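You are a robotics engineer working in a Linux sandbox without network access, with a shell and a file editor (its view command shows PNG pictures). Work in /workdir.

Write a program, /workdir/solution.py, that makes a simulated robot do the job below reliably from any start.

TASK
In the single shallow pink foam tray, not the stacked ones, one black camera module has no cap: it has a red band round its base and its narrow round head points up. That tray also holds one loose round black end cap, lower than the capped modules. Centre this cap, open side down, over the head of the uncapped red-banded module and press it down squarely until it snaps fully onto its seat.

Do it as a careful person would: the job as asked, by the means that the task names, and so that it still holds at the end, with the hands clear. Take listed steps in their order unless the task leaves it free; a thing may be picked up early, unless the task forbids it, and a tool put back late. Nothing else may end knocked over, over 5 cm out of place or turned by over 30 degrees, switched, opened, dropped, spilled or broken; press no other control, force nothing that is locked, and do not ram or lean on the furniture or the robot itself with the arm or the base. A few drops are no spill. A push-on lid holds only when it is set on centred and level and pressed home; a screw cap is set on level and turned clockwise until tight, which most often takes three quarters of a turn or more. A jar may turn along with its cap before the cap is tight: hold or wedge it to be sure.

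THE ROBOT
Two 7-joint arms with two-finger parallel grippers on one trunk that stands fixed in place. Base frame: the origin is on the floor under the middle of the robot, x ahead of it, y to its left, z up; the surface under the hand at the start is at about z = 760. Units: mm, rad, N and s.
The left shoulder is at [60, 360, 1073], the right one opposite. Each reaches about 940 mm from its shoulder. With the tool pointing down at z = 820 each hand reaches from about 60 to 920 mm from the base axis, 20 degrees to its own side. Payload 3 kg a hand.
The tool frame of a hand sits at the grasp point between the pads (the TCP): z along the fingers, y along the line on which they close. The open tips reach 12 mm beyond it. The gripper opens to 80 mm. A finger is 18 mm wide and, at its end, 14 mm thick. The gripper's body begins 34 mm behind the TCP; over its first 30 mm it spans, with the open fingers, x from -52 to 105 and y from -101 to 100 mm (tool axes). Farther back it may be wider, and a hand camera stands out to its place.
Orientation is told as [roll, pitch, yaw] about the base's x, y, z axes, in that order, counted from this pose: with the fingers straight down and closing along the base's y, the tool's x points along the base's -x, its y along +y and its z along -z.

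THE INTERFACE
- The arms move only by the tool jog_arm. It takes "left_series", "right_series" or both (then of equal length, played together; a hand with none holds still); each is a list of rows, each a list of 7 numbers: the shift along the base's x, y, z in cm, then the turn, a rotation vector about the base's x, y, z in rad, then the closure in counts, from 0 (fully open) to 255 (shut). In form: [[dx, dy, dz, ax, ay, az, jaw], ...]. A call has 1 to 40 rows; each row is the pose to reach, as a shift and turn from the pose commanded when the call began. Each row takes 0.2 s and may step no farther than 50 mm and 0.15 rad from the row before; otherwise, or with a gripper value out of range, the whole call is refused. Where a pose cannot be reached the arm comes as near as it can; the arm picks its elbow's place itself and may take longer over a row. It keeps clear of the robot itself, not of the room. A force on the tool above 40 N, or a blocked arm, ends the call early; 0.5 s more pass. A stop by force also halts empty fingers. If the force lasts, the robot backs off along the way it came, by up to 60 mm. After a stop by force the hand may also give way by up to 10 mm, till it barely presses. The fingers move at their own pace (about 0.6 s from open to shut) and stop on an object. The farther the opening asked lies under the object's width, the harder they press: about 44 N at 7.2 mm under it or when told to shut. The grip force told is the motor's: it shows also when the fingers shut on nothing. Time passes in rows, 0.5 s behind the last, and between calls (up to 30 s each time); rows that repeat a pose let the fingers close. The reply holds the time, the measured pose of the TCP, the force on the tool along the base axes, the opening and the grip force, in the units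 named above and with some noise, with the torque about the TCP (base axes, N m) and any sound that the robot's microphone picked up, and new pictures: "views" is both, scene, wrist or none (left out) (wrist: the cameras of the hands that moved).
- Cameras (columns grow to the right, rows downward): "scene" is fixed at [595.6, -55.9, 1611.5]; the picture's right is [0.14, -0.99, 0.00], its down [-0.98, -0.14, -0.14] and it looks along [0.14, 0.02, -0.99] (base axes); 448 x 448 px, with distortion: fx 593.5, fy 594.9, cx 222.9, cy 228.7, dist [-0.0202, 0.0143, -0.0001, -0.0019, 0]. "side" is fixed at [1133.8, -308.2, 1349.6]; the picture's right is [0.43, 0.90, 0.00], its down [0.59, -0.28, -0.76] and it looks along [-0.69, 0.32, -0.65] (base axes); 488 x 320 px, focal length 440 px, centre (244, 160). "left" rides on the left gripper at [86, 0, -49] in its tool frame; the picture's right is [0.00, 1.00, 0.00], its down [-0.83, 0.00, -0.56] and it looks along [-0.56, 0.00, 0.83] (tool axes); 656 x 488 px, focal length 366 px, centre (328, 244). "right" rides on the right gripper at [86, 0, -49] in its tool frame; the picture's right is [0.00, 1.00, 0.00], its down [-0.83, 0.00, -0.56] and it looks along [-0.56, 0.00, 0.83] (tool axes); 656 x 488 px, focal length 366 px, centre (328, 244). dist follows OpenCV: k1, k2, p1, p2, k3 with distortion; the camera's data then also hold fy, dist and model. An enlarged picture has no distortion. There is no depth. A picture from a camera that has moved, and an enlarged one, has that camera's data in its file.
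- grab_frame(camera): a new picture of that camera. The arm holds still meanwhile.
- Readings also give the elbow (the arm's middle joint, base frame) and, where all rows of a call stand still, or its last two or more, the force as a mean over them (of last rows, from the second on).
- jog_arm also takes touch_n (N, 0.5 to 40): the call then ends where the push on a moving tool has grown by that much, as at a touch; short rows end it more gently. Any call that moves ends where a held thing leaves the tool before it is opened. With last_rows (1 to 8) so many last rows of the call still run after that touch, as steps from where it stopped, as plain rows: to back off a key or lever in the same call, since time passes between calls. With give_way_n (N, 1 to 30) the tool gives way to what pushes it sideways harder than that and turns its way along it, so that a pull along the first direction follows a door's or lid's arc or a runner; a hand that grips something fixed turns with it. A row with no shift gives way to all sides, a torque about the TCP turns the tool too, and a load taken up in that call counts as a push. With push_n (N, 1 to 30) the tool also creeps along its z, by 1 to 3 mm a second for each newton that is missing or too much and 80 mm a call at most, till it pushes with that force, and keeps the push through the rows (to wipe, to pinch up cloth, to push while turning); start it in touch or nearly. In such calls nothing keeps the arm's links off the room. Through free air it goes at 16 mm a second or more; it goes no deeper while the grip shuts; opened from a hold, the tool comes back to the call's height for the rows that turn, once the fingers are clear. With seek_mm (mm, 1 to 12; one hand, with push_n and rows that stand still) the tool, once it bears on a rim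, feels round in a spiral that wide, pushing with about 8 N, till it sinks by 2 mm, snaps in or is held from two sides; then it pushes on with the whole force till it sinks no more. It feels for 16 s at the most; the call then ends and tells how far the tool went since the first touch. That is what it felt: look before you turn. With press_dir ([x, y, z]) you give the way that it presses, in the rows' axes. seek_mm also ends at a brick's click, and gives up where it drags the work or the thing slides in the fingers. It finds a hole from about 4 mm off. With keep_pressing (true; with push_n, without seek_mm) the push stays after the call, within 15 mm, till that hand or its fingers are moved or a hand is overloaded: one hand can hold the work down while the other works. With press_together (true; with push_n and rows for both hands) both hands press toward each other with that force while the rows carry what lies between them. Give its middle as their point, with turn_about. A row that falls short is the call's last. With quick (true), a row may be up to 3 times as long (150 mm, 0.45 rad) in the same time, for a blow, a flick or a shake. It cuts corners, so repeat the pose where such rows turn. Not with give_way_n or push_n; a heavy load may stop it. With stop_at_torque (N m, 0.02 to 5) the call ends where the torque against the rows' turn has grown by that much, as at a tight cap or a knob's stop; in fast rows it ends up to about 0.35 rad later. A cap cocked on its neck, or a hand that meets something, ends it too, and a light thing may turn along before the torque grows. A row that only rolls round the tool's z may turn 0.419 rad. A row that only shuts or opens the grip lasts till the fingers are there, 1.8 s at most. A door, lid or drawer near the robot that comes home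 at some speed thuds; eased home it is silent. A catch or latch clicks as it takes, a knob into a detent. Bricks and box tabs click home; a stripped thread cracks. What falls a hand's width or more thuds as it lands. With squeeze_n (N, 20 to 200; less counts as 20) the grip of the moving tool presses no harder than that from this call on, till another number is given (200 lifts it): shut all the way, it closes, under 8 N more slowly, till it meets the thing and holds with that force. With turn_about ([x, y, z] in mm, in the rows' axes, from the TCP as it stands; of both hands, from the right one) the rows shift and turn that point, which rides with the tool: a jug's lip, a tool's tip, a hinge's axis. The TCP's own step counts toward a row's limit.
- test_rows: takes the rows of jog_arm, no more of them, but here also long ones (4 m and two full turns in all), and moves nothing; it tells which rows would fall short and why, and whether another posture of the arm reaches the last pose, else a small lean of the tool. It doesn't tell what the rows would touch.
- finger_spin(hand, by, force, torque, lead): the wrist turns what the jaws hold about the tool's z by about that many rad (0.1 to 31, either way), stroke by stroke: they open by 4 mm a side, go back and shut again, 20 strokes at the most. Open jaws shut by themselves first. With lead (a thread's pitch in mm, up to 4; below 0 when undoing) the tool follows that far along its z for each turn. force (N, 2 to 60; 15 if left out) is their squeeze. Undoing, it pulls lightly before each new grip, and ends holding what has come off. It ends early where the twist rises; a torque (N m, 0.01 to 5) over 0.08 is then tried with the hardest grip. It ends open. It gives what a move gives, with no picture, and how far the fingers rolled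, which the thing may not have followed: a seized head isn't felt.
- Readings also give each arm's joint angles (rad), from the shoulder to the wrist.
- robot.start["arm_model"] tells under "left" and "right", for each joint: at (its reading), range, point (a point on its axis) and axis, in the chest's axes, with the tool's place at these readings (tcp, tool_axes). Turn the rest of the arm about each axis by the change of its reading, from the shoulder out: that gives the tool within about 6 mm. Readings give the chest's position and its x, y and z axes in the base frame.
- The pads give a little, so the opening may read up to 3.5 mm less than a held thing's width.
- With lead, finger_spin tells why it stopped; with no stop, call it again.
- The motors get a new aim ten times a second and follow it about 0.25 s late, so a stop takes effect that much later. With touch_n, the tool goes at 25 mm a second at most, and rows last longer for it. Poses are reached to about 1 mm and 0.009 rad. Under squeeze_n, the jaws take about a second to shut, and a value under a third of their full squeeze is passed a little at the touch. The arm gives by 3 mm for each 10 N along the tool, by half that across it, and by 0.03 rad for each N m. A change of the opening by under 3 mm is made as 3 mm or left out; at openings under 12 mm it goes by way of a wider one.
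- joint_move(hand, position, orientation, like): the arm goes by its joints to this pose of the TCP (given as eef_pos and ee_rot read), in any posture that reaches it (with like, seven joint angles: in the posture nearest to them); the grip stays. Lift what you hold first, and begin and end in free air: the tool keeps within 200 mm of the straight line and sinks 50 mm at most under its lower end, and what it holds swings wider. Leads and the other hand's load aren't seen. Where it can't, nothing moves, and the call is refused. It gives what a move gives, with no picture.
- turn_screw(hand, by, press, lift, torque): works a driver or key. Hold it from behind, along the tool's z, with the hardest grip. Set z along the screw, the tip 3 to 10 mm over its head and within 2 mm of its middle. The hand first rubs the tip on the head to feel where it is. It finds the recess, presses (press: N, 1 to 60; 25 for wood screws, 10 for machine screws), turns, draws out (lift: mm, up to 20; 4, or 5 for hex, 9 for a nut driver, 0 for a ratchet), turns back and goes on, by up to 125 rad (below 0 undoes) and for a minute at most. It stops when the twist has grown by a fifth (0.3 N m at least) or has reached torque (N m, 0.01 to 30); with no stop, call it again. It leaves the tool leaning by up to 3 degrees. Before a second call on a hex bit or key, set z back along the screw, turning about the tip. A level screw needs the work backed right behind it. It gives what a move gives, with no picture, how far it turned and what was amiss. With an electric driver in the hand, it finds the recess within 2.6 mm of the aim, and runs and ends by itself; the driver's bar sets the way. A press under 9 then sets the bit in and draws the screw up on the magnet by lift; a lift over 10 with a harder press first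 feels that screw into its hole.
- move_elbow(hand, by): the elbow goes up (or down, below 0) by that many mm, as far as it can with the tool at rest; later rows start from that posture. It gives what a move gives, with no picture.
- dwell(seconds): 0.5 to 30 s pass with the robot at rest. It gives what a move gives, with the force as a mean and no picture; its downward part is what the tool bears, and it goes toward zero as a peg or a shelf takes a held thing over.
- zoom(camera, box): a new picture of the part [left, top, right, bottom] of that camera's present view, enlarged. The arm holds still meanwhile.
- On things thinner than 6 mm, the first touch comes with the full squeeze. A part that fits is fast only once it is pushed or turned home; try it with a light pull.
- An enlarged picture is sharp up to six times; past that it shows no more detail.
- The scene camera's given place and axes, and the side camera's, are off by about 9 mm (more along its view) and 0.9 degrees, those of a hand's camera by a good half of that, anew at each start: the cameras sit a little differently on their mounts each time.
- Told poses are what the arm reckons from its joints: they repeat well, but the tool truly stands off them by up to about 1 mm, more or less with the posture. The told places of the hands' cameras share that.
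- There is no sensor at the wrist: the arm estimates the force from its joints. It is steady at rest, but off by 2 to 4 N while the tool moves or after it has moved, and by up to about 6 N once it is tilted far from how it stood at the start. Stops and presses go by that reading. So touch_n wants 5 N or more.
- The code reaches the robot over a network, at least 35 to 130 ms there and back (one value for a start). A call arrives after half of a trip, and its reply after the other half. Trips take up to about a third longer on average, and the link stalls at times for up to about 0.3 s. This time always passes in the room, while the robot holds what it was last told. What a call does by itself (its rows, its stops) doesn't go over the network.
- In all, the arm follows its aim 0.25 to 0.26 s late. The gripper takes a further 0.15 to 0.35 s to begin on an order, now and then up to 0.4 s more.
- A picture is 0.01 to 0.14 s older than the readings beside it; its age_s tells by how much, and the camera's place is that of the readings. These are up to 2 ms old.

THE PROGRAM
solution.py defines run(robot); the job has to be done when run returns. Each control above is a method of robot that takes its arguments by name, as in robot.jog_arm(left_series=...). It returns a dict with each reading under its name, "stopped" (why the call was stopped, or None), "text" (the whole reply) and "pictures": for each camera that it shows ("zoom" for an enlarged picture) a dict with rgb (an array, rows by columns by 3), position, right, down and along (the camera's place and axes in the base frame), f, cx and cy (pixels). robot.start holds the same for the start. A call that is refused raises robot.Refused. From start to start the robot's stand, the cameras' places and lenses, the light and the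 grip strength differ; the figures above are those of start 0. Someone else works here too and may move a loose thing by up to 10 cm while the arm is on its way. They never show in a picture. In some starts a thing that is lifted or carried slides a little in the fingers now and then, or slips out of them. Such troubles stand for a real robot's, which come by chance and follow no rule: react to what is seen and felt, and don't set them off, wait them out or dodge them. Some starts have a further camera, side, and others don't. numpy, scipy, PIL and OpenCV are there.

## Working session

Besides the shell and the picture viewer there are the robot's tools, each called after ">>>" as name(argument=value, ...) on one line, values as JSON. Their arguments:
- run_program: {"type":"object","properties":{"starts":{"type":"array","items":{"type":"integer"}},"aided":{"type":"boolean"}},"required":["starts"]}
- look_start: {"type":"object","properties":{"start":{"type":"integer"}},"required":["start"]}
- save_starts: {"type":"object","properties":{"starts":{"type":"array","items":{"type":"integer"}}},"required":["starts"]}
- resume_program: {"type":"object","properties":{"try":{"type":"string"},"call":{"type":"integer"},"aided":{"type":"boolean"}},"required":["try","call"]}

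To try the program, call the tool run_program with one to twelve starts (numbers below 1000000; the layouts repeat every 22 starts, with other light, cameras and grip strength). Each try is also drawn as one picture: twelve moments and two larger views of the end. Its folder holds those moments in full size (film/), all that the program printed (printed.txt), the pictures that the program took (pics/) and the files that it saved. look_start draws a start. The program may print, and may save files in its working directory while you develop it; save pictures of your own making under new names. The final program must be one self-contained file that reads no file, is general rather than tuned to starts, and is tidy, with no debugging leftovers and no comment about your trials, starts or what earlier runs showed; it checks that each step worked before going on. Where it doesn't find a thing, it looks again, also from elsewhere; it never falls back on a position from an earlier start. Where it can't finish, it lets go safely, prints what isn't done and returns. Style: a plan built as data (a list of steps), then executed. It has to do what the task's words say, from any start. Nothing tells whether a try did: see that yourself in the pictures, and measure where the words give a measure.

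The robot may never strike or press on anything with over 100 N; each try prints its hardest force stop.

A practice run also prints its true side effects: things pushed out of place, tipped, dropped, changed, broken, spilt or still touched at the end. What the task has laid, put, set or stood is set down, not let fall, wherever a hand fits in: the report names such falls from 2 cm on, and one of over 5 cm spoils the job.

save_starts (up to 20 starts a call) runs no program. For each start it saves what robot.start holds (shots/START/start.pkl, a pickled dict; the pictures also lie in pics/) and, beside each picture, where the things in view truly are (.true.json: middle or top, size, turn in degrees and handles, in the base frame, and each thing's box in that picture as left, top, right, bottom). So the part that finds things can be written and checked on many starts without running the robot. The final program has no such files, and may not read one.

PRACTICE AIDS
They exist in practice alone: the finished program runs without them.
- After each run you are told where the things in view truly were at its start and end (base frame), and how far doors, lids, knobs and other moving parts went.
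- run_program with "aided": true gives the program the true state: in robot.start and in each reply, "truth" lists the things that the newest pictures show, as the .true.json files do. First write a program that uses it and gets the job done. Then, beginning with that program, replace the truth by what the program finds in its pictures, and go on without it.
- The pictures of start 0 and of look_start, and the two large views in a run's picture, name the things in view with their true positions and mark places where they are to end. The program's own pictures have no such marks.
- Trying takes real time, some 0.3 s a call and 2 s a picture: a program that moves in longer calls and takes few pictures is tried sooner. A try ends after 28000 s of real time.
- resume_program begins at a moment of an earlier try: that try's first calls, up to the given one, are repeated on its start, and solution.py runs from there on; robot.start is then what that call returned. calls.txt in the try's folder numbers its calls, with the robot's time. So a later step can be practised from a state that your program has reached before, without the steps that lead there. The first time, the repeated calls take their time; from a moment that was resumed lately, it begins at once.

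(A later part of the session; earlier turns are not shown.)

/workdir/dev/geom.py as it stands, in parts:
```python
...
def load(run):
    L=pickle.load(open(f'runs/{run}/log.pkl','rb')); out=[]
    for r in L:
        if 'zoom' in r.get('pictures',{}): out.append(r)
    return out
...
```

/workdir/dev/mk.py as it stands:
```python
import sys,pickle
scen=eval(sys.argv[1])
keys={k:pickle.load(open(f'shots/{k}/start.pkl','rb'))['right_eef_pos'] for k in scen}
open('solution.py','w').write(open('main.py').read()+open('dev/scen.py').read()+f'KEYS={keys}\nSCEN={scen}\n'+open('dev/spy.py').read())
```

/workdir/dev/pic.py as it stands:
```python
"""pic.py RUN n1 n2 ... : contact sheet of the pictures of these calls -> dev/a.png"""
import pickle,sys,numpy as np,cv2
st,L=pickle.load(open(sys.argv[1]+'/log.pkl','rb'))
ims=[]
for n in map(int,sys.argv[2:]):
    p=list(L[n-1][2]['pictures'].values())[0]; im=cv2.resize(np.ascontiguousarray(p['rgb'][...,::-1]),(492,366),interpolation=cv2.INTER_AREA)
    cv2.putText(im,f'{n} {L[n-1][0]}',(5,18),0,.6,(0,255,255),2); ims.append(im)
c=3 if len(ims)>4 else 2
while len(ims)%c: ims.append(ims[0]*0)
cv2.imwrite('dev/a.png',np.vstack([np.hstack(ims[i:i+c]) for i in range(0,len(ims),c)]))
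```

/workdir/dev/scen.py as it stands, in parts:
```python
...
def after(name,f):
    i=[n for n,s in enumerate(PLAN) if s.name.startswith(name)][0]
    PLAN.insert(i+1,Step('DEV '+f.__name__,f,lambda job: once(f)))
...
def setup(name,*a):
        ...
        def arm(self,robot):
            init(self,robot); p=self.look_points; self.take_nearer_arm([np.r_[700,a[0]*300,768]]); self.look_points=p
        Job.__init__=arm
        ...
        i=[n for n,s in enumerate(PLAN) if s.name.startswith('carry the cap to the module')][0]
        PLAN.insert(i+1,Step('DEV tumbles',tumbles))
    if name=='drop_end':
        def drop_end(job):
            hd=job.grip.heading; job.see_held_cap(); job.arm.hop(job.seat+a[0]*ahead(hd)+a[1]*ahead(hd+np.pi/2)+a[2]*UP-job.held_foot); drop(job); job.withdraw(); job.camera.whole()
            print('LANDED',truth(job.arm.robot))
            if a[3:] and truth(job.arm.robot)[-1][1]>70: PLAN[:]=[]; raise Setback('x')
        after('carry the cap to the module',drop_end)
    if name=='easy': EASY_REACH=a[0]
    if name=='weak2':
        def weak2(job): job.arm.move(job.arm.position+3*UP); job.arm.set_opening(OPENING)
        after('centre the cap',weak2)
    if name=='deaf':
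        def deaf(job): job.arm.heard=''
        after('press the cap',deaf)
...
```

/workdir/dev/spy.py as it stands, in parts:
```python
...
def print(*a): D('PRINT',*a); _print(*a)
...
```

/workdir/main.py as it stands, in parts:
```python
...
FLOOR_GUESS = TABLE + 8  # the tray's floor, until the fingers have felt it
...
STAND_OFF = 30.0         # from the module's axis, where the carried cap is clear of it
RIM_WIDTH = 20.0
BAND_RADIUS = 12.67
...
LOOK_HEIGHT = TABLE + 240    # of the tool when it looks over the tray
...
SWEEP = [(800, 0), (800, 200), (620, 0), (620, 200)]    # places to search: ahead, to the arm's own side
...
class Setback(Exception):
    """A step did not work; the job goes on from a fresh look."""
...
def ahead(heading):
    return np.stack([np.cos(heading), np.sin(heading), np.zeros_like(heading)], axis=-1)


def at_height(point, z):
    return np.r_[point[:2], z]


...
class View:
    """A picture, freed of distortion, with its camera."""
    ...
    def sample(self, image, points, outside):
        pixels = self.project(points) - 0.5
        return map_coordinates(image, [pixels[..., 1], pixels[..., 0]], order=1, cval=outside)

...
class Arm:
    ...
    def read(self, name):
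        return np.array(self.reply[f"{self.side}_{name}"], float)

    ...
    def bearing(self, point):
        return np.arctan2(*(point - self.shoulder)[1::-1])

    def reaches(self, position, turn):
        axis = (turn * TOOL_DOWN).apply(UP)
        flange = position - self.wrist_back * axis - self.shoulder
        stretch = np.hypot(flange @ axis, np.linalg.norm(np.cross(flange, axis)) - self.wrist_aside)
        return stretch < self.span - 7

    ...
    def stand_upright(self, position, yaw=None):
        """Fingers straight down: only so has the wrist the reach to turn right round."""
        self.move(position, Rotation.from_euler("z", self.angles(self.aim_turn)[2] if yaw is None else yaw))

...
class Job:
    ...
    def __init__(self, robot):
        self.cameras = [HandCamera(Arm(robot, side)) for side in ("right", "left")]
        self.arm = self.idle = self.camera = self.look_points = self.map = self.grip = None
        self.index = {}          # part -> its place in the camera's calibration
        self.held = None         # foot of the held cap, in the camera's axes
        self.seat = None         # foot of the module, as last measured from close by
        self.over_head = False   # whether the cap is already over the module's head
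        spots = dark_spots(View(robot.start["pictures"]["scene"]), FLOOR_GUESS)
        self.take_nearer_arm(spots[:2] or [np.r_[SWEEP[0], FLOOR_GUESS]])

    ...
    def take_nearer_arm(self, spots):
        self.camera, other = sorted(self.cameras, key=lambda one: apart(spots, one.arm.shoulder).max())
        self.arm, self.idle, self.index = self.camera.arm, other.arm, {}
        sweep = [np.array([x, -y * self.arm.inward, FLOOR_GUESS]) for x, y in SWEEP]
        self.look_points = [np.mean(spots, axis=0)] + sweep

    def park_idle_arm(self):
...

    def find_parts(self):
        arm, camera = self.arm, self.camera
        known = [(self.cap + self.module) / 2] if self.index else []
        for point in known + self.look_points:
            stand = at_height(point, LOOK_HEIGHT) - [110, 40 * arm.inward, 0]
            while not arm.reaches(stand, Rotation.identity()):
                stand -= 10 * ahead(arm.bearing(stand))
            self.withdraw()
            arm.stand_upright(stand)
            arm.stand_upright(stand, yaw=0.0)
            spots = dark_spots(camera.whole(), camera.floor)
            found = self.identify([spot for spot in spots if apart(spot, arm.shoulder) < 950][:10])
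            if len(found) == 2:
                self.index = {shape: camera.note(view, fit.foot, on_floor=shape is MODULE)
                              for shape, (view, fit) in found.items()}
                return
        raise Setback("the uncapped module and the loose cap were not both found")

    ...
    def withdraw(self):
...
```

```bash
cd /workdir && sed -n '/DEV reloc/,$p' runs/034_start13/detail.txt | cut -c1-200 | head -90; echo ....; tail -50 runs/034_start13/detail.txt | cut -c1-200
```

```text
STEP DEV reloc None [([790.0, -50.0, 778.0], 0), ([800.0, 40.0, 774.0], 0)]
#14 t22.8 l [790.4, -49.5, 842.9] [0.002, 0.248, 2.629] F [-0.2, 0.1, -1.2] w 44.0 q4 0.864   
#15 t25.0 l [789.9, -49.3, 789.1] [0.0, 0.248, 2.63] F [-0.2, -0.3, -0.2] w 44.0 q4 0.782   
#16 t27.1 l [789.5, -49.7, 789.4] [0.0, 0.243, 2.63] F [0.4, -0.4, -1.5] w 0.0 q4 0.768   
#17 t28.6 l [790.3, -49.3, 815.6] [0.0, 0.243, 2.63] F [-0.9, -0.8, -2.4] w 0.0 q4 0.813   
#18 t30.4 l [746.4, -29.4, 815.1] [-0.003, 0.246, 2.623] F [0.2, -0.6, 0.8] w 0.0 q4 1.262   
#19 t32.5 l [746.2, -29.2, 790.2] [-0.003, 0.246, 2.623] F [-0.5, -1.3, 0.9] w 0.0 q4 1.236   
#20 t34.7 l [746.4, -29.1, 790.4] [-0.002, 0.246, 2.623] F [-0.2, -0.8, 1.3] w 39.8 q4 1.236   
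#21 t36.5 l [746.1, -29.1, 839.4] [-0.003, 0.246, 2.623] F [0.3, -1.2, -2.2] w 40.0 q4 1.283   
#22 t38.2 l [739.6, 21.6, 960.0] [-0.005, 0.522, 2.672] F [-1.5, -0.9, -0.3] w 80.1 q4 1.684   
STEP choose a grip None [([738.0, -120.0, 778.0], 0), ([794.0, 34.0, 774.0], 0)]
STEP go over the cap [-23.  22.] [([738.0, -120.0, 778.0], 0), ([794.0, 34.0, 774.0], 0)]
#23 t39.8 l [785.2, 46.2, 895.8] [0.0, 0.38, 2.733] F [0.8, -1.8, -1.6] w 37.8 q4 1.426   
PRINT could not go over the cap: the cap is no longer where it was
STEP come to rest [-23.  22.] [([738.0, -120.0, 778.0], 0), ([794.0, 34.0, 774.0], 0)]
#25 t41.5 l [785.1, 46.2, 895.9] [0.0, 0.38, 2.732] F [0.7, -1.6, -1.4] w 37.8 q4 1.428   
STEP take the hand away [-23.  22.] [([738.0, -120.0, 778.0], 0), ([794.0, 34.0, 774.0], 0)]
#26 t43.0 l [785.0, 46.6, 921.2] [0.0, 0.38, 2.733] F [-1.1, -1.1, -3.2] w 37.8 q4 1.431   
#27 t44.2 l [772.8, 51.6, 940.1] [0.0, 0.38, 2.733] F [-0.4, -0.3, -3.4] w 37.8 q4 1.504   
STEP park the idle arm [-23.  22.] [([738.0, -120.0, 778.0], 0), ([794.0, 34.0, 774.0], 0)]
STEP find the module and the loose cap [-23.  22.] [([738.0, -120.0, 778.0], 0), ([794.0, 34.0, 774.0], 0)]
#28 t46.0 l [684.4, 36.0, 1000.3] [0.0, -0.002, 2.731] F [-0.6, -0.4, -0.1] w 37.8 q4 1.457   
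#29 t51.0 l [684.9, 35.7, 1000.6] [0.0, -0.003, -0.946] F [0.2, 1.5, -0.9] w 37.8 q4 1.477   
#30 t53.5 l [684.9, 36.2, 1000.4] [-0.003, -0.003, -0.003] F [0.1, -1.7, -1.8] w 37.8 q4 1.482   
     fit MOD [ 738.8  -119.3   769.54] tilt [0. 0.] q 0.65
     band 0.36
     fit CAP [792.43  34.87 770.35] tilt [ 0.3 -0.2] q 0.75
     fit CAP [ 795.37 -163.14  781.29] tilt [0.2 0.3] q 0.62
     fit MOD [ 793.76 -161.44  768.25] tilt [0. 0.] q 0.71
     band 0.0
     fit CAP [ 787.17 -208.04  781.81] tilt [-0.1  0.5] q 0.69
     fit MOD [ 788.81 -210.12  768.25] tilt [0. 0.] q 0.85
     band 0.0
     fit CAP [ 755.21 -206.83  781.88] tilt [0.1 0.6] q 0.67
     fit MOD [ 756.6  -208.91  768.25] tilt [0. 0.] q 0.92
     band 0.0
     fit CAP [ 762.02 -172.34  780.87] tilt [-0.2  0.9] q 0.64
     fit MOD [ 760.35 -170.03  768.25] tilt [0. 0.] q 0.73
     band 0.0
     fit CAP [ 787.29 -208.3   781.63] tilt [-0.1  0.6] q 0.66
     fit MOD [ 788.8  -210.22  768.25] tilt [0. 0.] q 0.85
     band 0.01
#40 t61.9 l [683.7, 32.4, 1000.5] [-0.003, -0.003, -0.005] F [-0.4, -0.2, -1.7] w 37.8 q4 1.478   
#41 t63.0 l [683.8, 32.5, 1000.6] [-0.003, -0.003, -0.003] F [-0.6, -0.3, -1.7] w 37.8 q4 1.478   
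     fit MOD [ 738.96 -119.54  769.04] tilt [0. 0.] q 0.65
     band 0.34
     fit CAP [792.44  34.78 770.06] tilt [ 0.4 -0.1] q 0.75
     fit CAP [ 795.27 -163.15  781.07] tilt [0.2 0.3] q 0.65
     fit MOD [ 793.5  -161.31  768.25] tilt [0. 0.] q 0.7
     band 0.0
     fit CAP [ 787.06 -208.16  781.58] tilt [-0.   0.5] q 0.65
     fit MOD [ 788.57 -210.02  768.25] tilt [0. 0.] q 0.84
     band 0.0
     fit CAP [ 755.   -206.71  781.78] tilt [0.1 0.5] q 0.68
     fit MOD [ 756.36 -208.7   768.25] tilt [0. 0.] q 0.92
     band 0.0
     fit CAP [ 761.81 -172.24  780.81] tilt [-0.1  0.8] q 0.62
     fit MOD [ 762.58 -173.13  768.25] tilt [0. 0.] q 0.87
     band 0.0
     fit CAP [ 787.12 -208.17  781.59] tilt [-0.2  0.6] q 0.68
     fit MOD [ 788.64 -210.03  768.25] tilt [0. 0.] q 0.84
     band 0.0
#50 t68.4 l [689.7, 40.5, 1000.0] [-0.003, -0.003, -0.003] F [-0.4, -0.8, -1.6] w 37.8 q4 1.47   
#51 t69.5 l [689.7, 40.4, 1000.0] [-0.003, -0.003, -0.003] F [-0.1, -0.9, -1.7] w 37.8 q4 1.47   
     fit CAP [ 756.36 -134.67  749.95] tilt [-11.2 -14.3] q 0.33
     fit MOD [ 739.15 -119.55  769.17] tilt [0. 0.] q 0.67
     band 0.4
     fit CAP [792.39  34.91 770.55] tilt [ 0.8 -0.1] q 0.7
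     fit CAP [ 795.54 -163.11  781.22] tilt [0.  0.3] q 0.65
     fit MOD [ 793.91 -161.33  768.25] tilt [0. 0.] q 0.66
     band 0.0
     fit CAP [ 787.2  -208.    781.84] tilt [0.  0.5] q 0.68
     fit MOD [ 788.84 -210.17  768.25] tilt [0. 0.] q 0.79
     band 0.01
     fit CAP [ 762.23 -172.54  780.64] tilt [-0.3  1. ] q 0.63
     fit MOD [ 762.82 -173.28  768.25] tilt [0. 0.] q 0.79
     band 0.0
     fit CAP [ 755.17 -206.55  782.13] tilt [-0.1  0.6] q 0.62
     fit MOD [ 756.62 -208.9   768.25] tilt [0. 0.] q 0.95
     band 0.0
#60 t78.5 l [689.3, 240.1, 1000.2] [-0.003, -0.003, -0.005] F [-0.2, -0.6, -2.0] w 37.8 q4 1.794   
#61 t79.6 l [689.4, 240.3, 1000.1] [-0.003, -0.003, -0.005] F [-0.2, -0.5, -2.0] w 37.8 q4 1.794   
     fit CAP [793.64  35.58 770.81] tilt [0.4 0.1] q 0.74
#73 t103.8 l [510.1, 39.9, 999.7] [0.0, 0.0, -0.002] F [-0.5, -1.0, -1.6] w 37.8 q4 2.145   
#74 t105.0 l [510.2, 40.0, 999.6] [0.0, 0.002, -0.002] F [-0.3, -0.8, -1.6] w 37.8 q4 2.145   
     fit CAP [792.25  35.14 768.99] tilt [-0.   0.3] q 0.79
     fit CAP [ 796.77 -163.59  779.55] tilt [0.2 0.6] q 0.51
     fit CAP [ 797.1  -163.77  779.32] tilt [0.4 0.8] q 0.53
     fit CAP [ 796.7  -163.55  779.59] tilt [0.2 0.6] q 0.5
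     fit CAP [ 796.73 -163.56  779.57] tilt [0.2 0.6] q 0.49
....
     band 0.0
     fit CAP [ 762.17 -172.51  780.66] tilt [-0.4  1. ] q 0.63
     fit MOD [ 762.76 -173.26  768.25] tilt [0. 0.] q 0.81
     band 0.0
     fit CAP [ 787.15 -208.09  781.74] tilt [-0.1  0.5] q 0.65
     fit MOD [ 788.75 -210.11  768.25] tilt [0. 0.] q 0.84
     band 0.01
#468 t649.5 l [684.0, 32.5, 999.8] [0.0, 0.0, -0.002] F [-0.6, -0.6, -1.0] w 37.8 q4 1.471   
#469 t650.7 l [684.0, 32.5, 999.9] [0.0, 0.0, -0.002] F [-0.7, -0.6, -0.7] w 37.8 q4 1.471   
     fit MOD [ 738.79 -119.42  769.44] tilt [0. 0.] q 0.62
     band 0.34
     fit CAP [792.35  34.85 770.4 ] tilt [ 0.3 -0.3] q 0.74
     fit CAP [ 795.42 -163.2   781.24] tilt [-0.1  0.3] q 0.67
     fit MOD [ 793.72 -161.47  768.25] tilt [0. 0.] q 0.66
     band 0.0
     fit CAP [ 787.04 -208.11  781.86] tilt [-0.   0.5] q 0.65
     fit MOD [ 788.72 -210.21  768.25] tilt [0. 0.] q 0.82
     band 0.0
     fit CAP [ 754.94 -206.68  782.09] tilt [0.1 0.6] q 0.68
     fit MOD [ 756.47 -208.92  768.25] tilt [0. 0.] q 0.95
     band 0.0
     fit CAP [ 761.74 -172.24  781.02] tilt [-0.2  0.8] q 0.63
     fit MOD [ 760.13 -170.13  768.25] tilt [0. 0.] q 0.67
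     band 0.0
     fit CAP [ 787.11 -208.21  781.77] tilt [-0.1  0.6] q 0.66
     fit MOD [ 788.74 -210.21  768.25] tilt [0. 0.] q 0.84
     band 0.0
#479 t658.3 l [689.7, 40.5, 1000.2] [0.0, 0.0, -0.002] F [-0.5, -1.5, -0.5] w 37.8 q4 1.463   
#480 t659.4 l [689.7, 40.5, 1000.2] [0.0, 0.0, -0.002] F [-0.5, -1.5, -0.8] w 37.8 q4 1.463   
     fit CAP [ 756.33 -134.42  749.94] tilt [-11.3 -14.4] q 0.33
     fit MOD [ 739.13 -119.39  769.17] tilt [0. 0.] q 0.67
     band 0.41
     fit CAP [792.21  35.02 770.72] tilt [ 1. -0.] q 0.69
     mount [-0.5  1.7  1.6] [0.0042 0.0041 0.002 ] place 2 [ 739.24 -119.41  768.67]
     mount [-0.5  1.7  1.6] [0.0042 0.0041 0.002 ] place 3 [792.33  34.99 770.27]
STEP keep to this arm [-23.  22.] [([738.0, -120.0, 778.0], 0), ([794.0, 34.0, 774.0], 0)]
STEP map the tray from above [-23.  22.] [([738.0, -120.0, 778.0], 0), ([794.0, 34.0, 774.0], 0)]
#484 t667.5 l [689.4, 40.0, 999.8] [-0.002, 0.002, -2.599] F [-0.4, -0.5, 0.8] w 37.8 q4 1.452   
#485 t670.2 l [689.8, 40.3, 999.6] [0.0, -0.004, 2.623] F [-1.3, -0.6, -0.9] w 37.8 q4 1.44   
#486 t672.2 l [713.7, -12.4, 960.1] [-0.002, 0.519, 2.621] F [-2.8, 0.5, -0.8] w 37.8 q4 1.712   
     fit CAP [792.9   34.61 770.16] tilt [0. 0.] q 0.7
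     mount [-0.5  2.   1.8] [ 0.0052  0.0042 -0.0007] place 3 [792.58  34.87 770.06]
     fit MOD [ 738.91 -119.44  767.6 ] tilt [0. 0.] q 0.89
     mount [-1.   1.9  1.4] [0.0047 0.0058 0.0026] place 2 [ 738.89 -119.39  768.33]
STEP choose a grip [-23.  22.] [([738.0, -120.0, 778.0], 0), ([794.0, 34.0, 774.0], 0)]
PRINT could not choose a grip: the hand has no room or no reach at the module
STEP come to rest [-23.  22.] [([738.0, -120.0, 778.0], 0), ([794.0, 34.0, 774.0], 0)]
#490 t674.8 l [713.7, -12.2, 959.9] [-0.001, 0.524, 2.621] F [-2.1, 0.1, -0.6] w 37.8 q4 1.716   
STEP take the hand away [-23.  22.] [([738.0, -120.0, 778.0], 0), ([794.0, 34.0, 774.0], 0)]
PRINT not done: the cap is not known to be snapped onto the red-banded module
```

View /workdir/runs/034_start13/film.png

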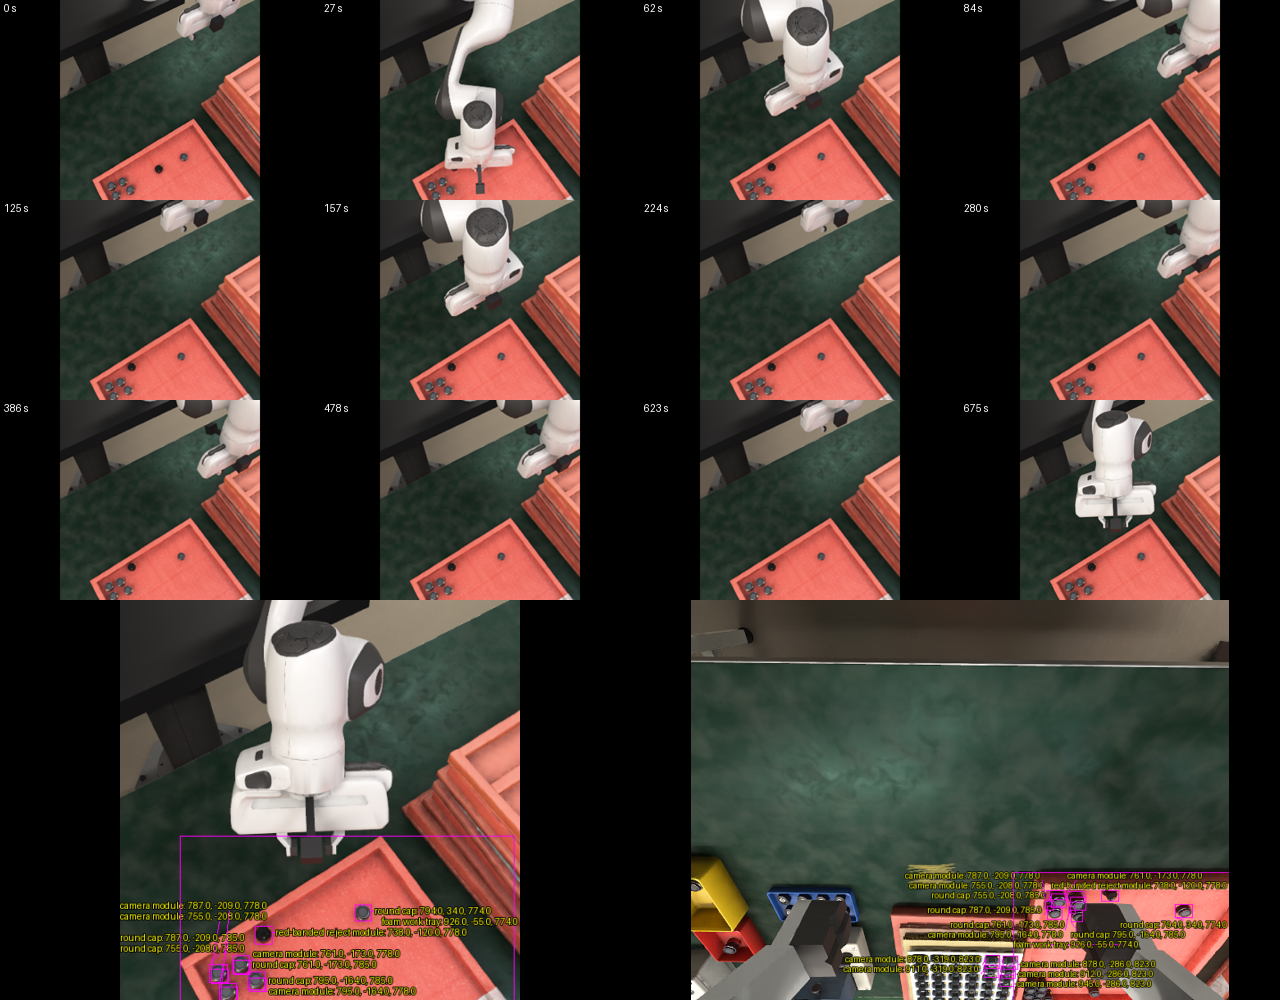

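```bash
cd /workdir && cat dev/mapview.py; cat dev/cover.py; cat runs/*/detail.txt | awk '/^     band/{printf "%.1f\n",$2}' | sort | uniq -c; python dev/pic.py runs/034_start13 32 488 489 31
```

```text
import pickle,sys,numpy as np,cv2
sys.path.insert(0,'.')
import main as m
ims=[]
for run in sys.argv[1:]:
    s,L=pickle.load(open(run+'/log.pkl','rb'))
    class R:
        start=s; Refused=KeyError; i=0
        def __getattr__(self,n):
            def f(**k):
                r=L[self.i][2]; assert L[self.i][0]==n,(self.i,n,L[self.i][0]); self.i+=1; return r
            return f
    rb=R(); j=m.Job(rb)
    for st in m.PLAN[:4]: st.action(j)
    rgb=L[rb.i-1][2]['pictures'][j.arm.side]['rgb'][...,::-1]
    h=j.map.heights; im=np.where(h<0,255,np.where(h<100,128,0)).astype(np.uint8)[::-1,::-1]
    ims.append(np.hstack([rgb,cv2.cvtColor(cv2.resize(im,(488,488),interpolation=0),cv2.COLOR_GRAY2BGR)]))
cv2.imwrite('dev/a.png',np.vstack(ims))
import pickle,sys,numpy as np
sys.path.insert(0,'.')
import main as m
def job_for(run):
    s,L=pickle.load(open(run+'/log.pkl','rb'))
    class R:
        start=s; Refused=KeyError; i=0
        def __getattr__(self,n):
            def f(**k):
                r=L[self.i][2]; assert L[self.i][0]==n,(self.i,n,L[self.i][0]); self.i+=1; return r
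            return f
    j=m.Job(R())
    if len(sys.argv)>3: j.take_nearer_arm([np.r_[700,int(sys.argv[3])*300,768]])
    for st in m.PLAN[:4]: st.action(j)
    return j
j=job_for(sys.argv[1]); what=sys.argv[2]
M=j.module.copy(); C=j.cap.copy(); print(M.round(),C.round())
O=M if what=='mod' else C
for dx in range(100,-101,-10):
    row=''
    for dy in range(100,-101,-10):
        p=O+np.r_[dx,dy,0]
        disc=np.vstack([r*m.ahead(np.arange(12)*np.pi/6) for r in (0,9)])
        if np.hypot(dx,dy)>101: row+='  '; continue
        if not j.map.clear(p+disc,p[2]): row+=' #'; continue
        ok=''
        for cam in j.cameras:
            j.arm=cam.arm
            if what=='mod':
                j.camera.places[j.index[m.MODULE]]=p; ok+=cam.arm.side[0] if j.leans_for_module() else ''
            else: ok+=cam.arm.side[0] if j.first_grip(p,m.LEANS) else ''
        row+=' '+{'rl':'.','r':'r','l':'l','':'X'}[ok]
    print(int(round(O[0]+dx)),row)
   1362 0.0
     26 0.1
      6 0.2
     17 0.3
     17 0.4
      4 0.5
      4 0.6
     14 0.7
    142 0.8
    338 0.9
      3 1.0
```

View /workdir/dev/a.png

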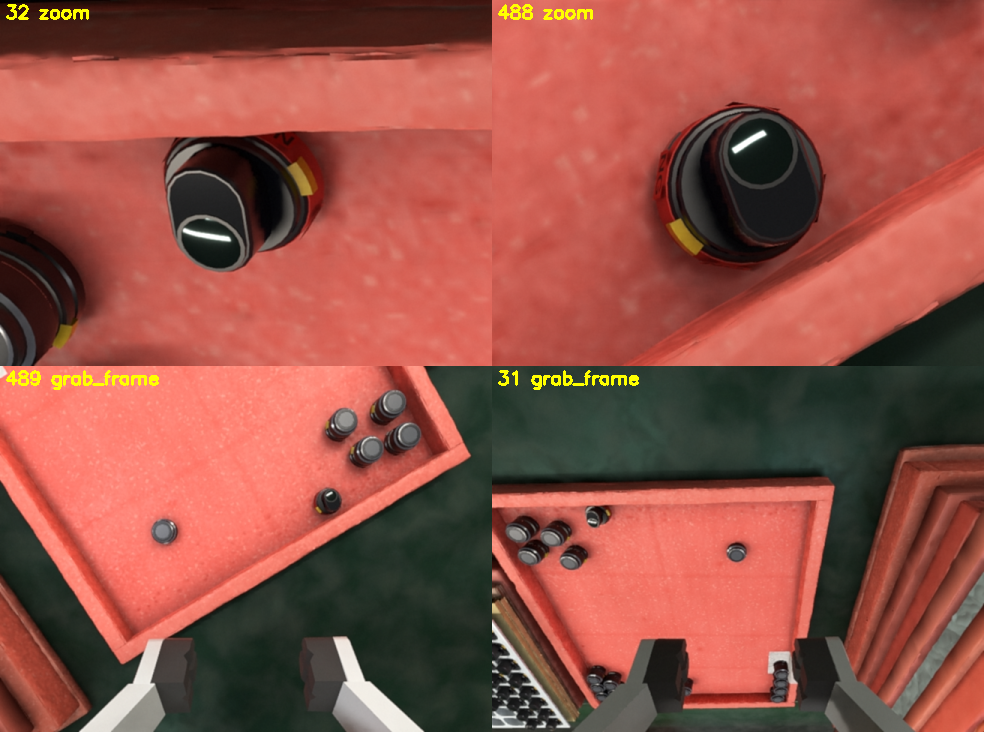

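```bash
cd /workdir && for f in runs/*/detail.txt; do grep -B1 -E "^     band 0\.(1|2|3|4|5)" $f | grep -v '^--' | paste - - | sed "s|^|${f:5:12} |" | cut -c1-130 | sort -u -k1,1 -k13 | head -4; done; python - <<'E'
import pickle,sys,numpy as np,cv2
sys.path.insert(0,'.')
import main as m
s,L=pickle.load(open('runs/034_start13/log.pkl','rb'))
v=m.View(L[488][2]['pictures']['left'],np.array([-1,1.9,1.4,.0047,.0058,.0026]))
ims=[]
for z in (768,790):
    xs=np.arange(690,790,.2); ys=np.arange(-190,-60,.2)
    g=np.dstack([*np.meshgrid(xs,ys,indexing='ij'),np.full((len(xs),len(ys)),z)])
    im=np.dstack([v.sample(v.rgb[...,k].astype(float),g,0) for k in (2,1,0)]).astype(np.uint8)
    for x in range(690,790,10): cv2.line(im,(0,int((x-690)/.2)),(30,int((x-690)/.2)),(0,255,255)); cv2.putText(im,str(x),(32,int((x-690)/.2)+5),0,.4,(0,255,255))
    ims.append(im)
cv2.imwrite('dev/a.png',np.hstack(ims)); print(v.position)
E
```

```text
014_start2/d      fit MOD [789.95 -50.44 765.87] tilt [0. 0.] q 0.92	     band 0.35
014_start4/d      fit MOD [738.2  -50.64 770.85] tilt [0. 0.] q 0.9	     band 0.53
015_start10/      fit MOD [789.44 -50.06 767.48] tilt [0. 0.] q 0.9	     band 0.47
015_start6/d      fit MOD [ 789.98 -100.94  766.69] tilt [0. 0.] q 0.91	     band 0.42
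015_start7/d      fit MOD [739.08 -50.66 766.06] tilt [0. 0.] q 0.91	     band 0.37
015_start8/d      fit MOD [790.55 -50.18 764.88] tilt [0. 0.] q 0.91	     band 0.36
015_start9/d      fit MOD [740.33 -49.52 765.74] tilt [0. 0.] q 0.91	     band 0.42
016_start0/d      fit MOD [ 790.53 -101.05  764.94] tilt [0. 0.] q 0.92	     band 0.29
016_start0/d      fit MOD [ 789.74 -101.26  767.41] tilt [0. 0.] q 0.92	     band 0.33
016_start2/d      fit MOD [790.22 -50.19 766.09] tilt [0. 0.] q 0.92	     band 0.34
016_start9/d      fit MOD [740.49 -49.48 765.66] tilt [0. 0.] q 0.91	     band 0.44
017_start0/d      fit MOD [ 790.46 -101.04  764.94] tilt [0. 0.] q 0.92	     band 0.25
017_start0/d      fit MOD [ 790.1  -101.14  766.2 ] tilt [0. 0.] q 0.92	     band 0.31
017_start2/d      fit MOD [789.96 -50.33 766.09] tilt [0. 0.] q 0.92	     band 0.34
017_start5/d      fit MOD [877.6  -13.58 768.58] tilt [0. 0.] q 0.89	     band 0.1
017_start5/d      fit MOD [788.67 -50.09 769.87] tilt [0. 0.] q 0.91	     band 0.45
017_start5/d      fit MOD [877.53 -13.73 767.81] tilt [0. 0.] q 0.9	     band 0.55
017_start5/d      fit MOD [877.2  -13.83 768.16] tilt [0. 0.] q 0.91	     band 0.58
017_start9/d      fit MOD [740.4  -49.44 765.73] tilt [0. 0.] q 0.91	     band 0.42
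027_start17/      fit MOD [ 789.54 -204.14  768.29] tilt [0. 0.] q 0.86	     band 0.1
027_start17/      fit MOD [ 789.56 -204.15  768.29] tilt [0. 0.] q 0.83	     band 0.12
027_start17/      fit MOD [ 789.43 -204.35  768.29] tilt [0. 0.] q 0.86	     band 0.15
027_start17/      fit MOD [ 789.53 -204.31  768.29] tilt [0. 0.] q 0.84	     band 0.18
028_start16/      fit MOD [807.43 -31.32 744.55] tilt [0. 0.] q 0.8	     band 0.31
032_start17/      fit MOD [ 789.21 -204.31  768.46] tilt [0. 0.] q 0.66	     band 0.1
032_start17/      fit MOD [ 789.1  -204.61  768.46] tilt [0. 0.] q 0.83	     band 0.16
032_start17/      fit MOD [752.4  -98.58 768.54] tilt [0. 0.] q 0.88	     band 0.22
032_start17/      fit MOD [751.14 -98.79 768.85] tilt [0. 0.] q 0.82	     band 0.36
033_start17/      fit MOD [790.24 -51.1  767.98] tilt [0. 0.] q 0.9	     band 0.5
034_start13/      fit MOD [ 739.05 -119.44  769.22] tilt [0. 0.] q 0.63	     band 0.33
034_start13/      fit MOD [ 738.96 -119.54  769.04] tilt [0. 0.] q 0.65	     band 0.34
034_start13/      fit MOD [ 739.21 -119.39  769.23] tilt [0. 0.] q 0.65	     band 0.35
034_start13/      fit MOD [ 738.8  -119.3   769.54] tilt [0. 0.] q 0.65	     band 0.36
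[ 755.36137259  -34.83821892 1045.14717385]
```

View /workdir/dev/a.png

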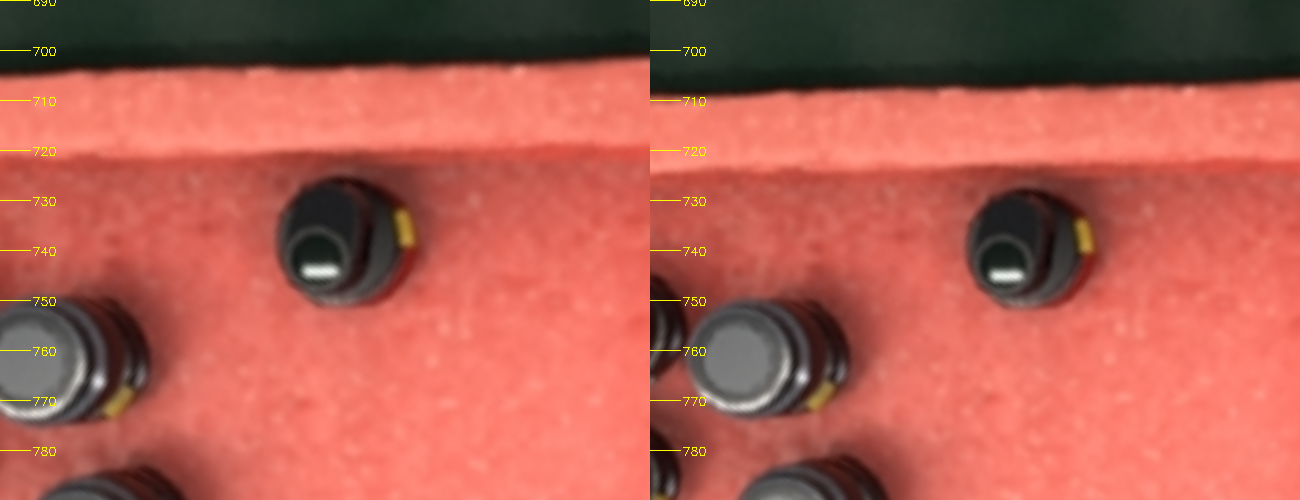

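```bash
cd /workdir && python - <<'E'
import json,glob
for s in (0,1,2,3,23):
    T=json.load(open(glob.glob(f'shots/{s}/pics/*scene.true.json')[0]))
    T=T if isinstance(T,list) else T.get('things',T)
    print(s,[(t['name'],t['centre'],t['size']) for t in T if 'tray' in t['name']][:7])
E
sed -i 's/^RIM_WIDTH = 20.0/RIM_WIDTH = 16.0/' main.py; ls runs | grep 033; python dev/cover.py runs/033_start13 mod
```

```text
0 [('foam stacking tray', [960.0, 377.0, 918.0], [400.0, 530.0, 46.0]), ('foam channel tray', [959.0, 392.0, 953.0], [400.0, 530.0, 24.0]), ('foam stacking tray', [931.0, 359.0, 782.0], [400.0, 530.0, 45.0]), ('foam stacking tray', [964.0, 374.0, 872.0], [400.0, 530.0, 45.0])]
1 []
2 []
3 [('foam channel tray', [959.0, 392.0, 953.0], [400.0, 530.0, 24.0]), ('foam stacking tray', [960.0, 377.0, 918.0], [400.0, 530.0, 46.0]), ('foam stacking tray', [964.0, 374.0, 872.0], [400.0, 530.0, 45.0]), ('foam stacking tray', [931.0, 359.0, 782.0], [400.0, 530.0, 45.0]), ('foam stacking tray', [960.0, 370.0, 827.0], [400.0, 530.0, 45.0])]
23 [('foam channel tray', [909.0, 442.0, 953.0], [400.0, 530.0, 24.0]), ('foam stacking tray', [910.0, 427.0, 918.0], [400.0, 530.0, 46.0]), ('foam stacking tray', [914.0, 424.0, 872.0], [400.0, 530.0, 45.0]), ('foam stacking tray', [910.0, 420.0, 827.0], [400.0, 530.0, 45.0]), ('foam stacking tray', [881.0, 409.0, 782.0], [400.0, 530.0, 45.0])]
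033_start12
033_start13
033_start17
033_start20
033_start23
[790. -49. 768.] [799.  41. 770.]
890                    X # #                  
880              X r r r X X # # #            
870          . . . r r r r r r r # # #        
860        . . . . . . r r r r r r X # #      
850      . . . . . . . . . r r r r r r X #    
840      . . . . . . . . . . . r r r r r r    
830    . . . . . . . . . . . . . . r r r r r  
820    . . . . . . . . . . . . . . . r r r r  
810    . . . . . . . . . . . . . . . r r r #  
800  . . . . . . . . . . . . . . . . . r # # #
790  . . . . . . . . . . . . . . . . . r # # #
780  . . . . . . . . . . . . . . . . . r X # #
770    . . . . . . . . . . . . . . . . . r #  
760    . . . . . . . . . . . . . . . . . X #  
750    . . . . . . . . . . . . . . . . . X X  
740      . . . . . . . . . . . . . . . . X    
730      # # # # # # # # # # # # # # # # #    
720        # # # # # # # # # # # # # # #      
710          # # # # # # # # # # # # #        
700              # # # # # # # # #            
690                    # # #                  
```

```bash
cd /workdir && python - <<'E'
s=open('main.py').read()
s=s.replace('''        sweep = [np.array([x, -y * self.arm.inward, FLOOR_GUESS]) for x, y in SWEEP]
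        self.look_points = [np.mean(spots, axis=0)] + sweep
''','''        self.first_guess = np.mean(spots, axis=0)
''')
s=s.replace('''        self.arm = self.idle = self.camera = self.look_points = self.map = self.grip = None
''','''        self.arm = self.idle = self.camera = self.first_guess = self.map = self.grip = None
''')
s=s.replace('''    def find_parts(self):
        arm, camera = self.arm, self.camera
        known = [(self.cap + self.module) / 2] if self.index else []
        for point in known + self.look_points:
            stand = at_height(point, LOOK_HEIGHT) - [110, 40 * arm.inward, 0]
            while not arm.reaches(stand, Rotation.identity()):
                stand -= 10 * ahead(arm.bearing(stand))
            self.withdraw()
            arm.stand_upright(stand)
            arm.stand_upright(stand, yaw=0.0)
''','''    def looks(self):
        """Points to look at, with the hand's yaw: the likeliest also from the side, past the tray's rim."""
        likeliest, inward = (self.cap + self.module) / 2 if self.index else self.first_guess, self.arm.inward
        return [(likeliest, 0.0), (likeliest, inward * np.pi / 2), *(((x, -y * inward), 0.0) for x, y in SWEEP)]

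    def find_parts(self):
        arm, camera = self.arm, self.camera
        for point, yaw in self.looks():
            stand = at_height(point, LOOK_HEIGHT) - 110 * ahead(yaw) - [0, 40 * arm.inward, 0]
            while not arm.reaches(stand, Rotation.identity()):
                stand -= 10 * ahead(arm.bearing(stand))
            self.withdraw()
            arm.stand_upright(stand)
            arm.stand_upright(stand, yaw)
''')
open('main.py','w').write(s)
t=open('dev/scen.py').read()
t=t.replace("p=self.look_points; self.take_nearer_arm([np.r_[700,a[0]*300,768]]); self.look_points=p","p=self.first_guess; self.take_nearer_arm([np.r_[700,a[0]*300,768]]); self.first_guess=p")
t=t.replace("    if name=='easy'","""    if name=='anew':
        def anew(job): raise Setback('DEV anew')
        after('DEV '+a[0],anew)
    if name=='easy'""")
open('dev/scen.py','w').write(t)
E
awk 'length>108' main.py; python dev/mk.py "{17:[('reloc','mod',-48,-60,'map the tray'),('anew','reloc')],12:[('reloc','mod',-48,10,'map the tray'),('anew','reloc')],23:[('reloc','mod',-48,-30,'map the tray')],13:[('reloc','mod',-48,20,'map the tray')]}"
```

```text
        likeliest, inward = (self.cap + self.module) / 2 if self.index else self.first_guess, self.arm.inward
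        return [(likeliest, 0.0), (likeliest, inward * np.pi / 2), *(((x, -y * inward), 0.0) for x, y in SWEEP)]
```

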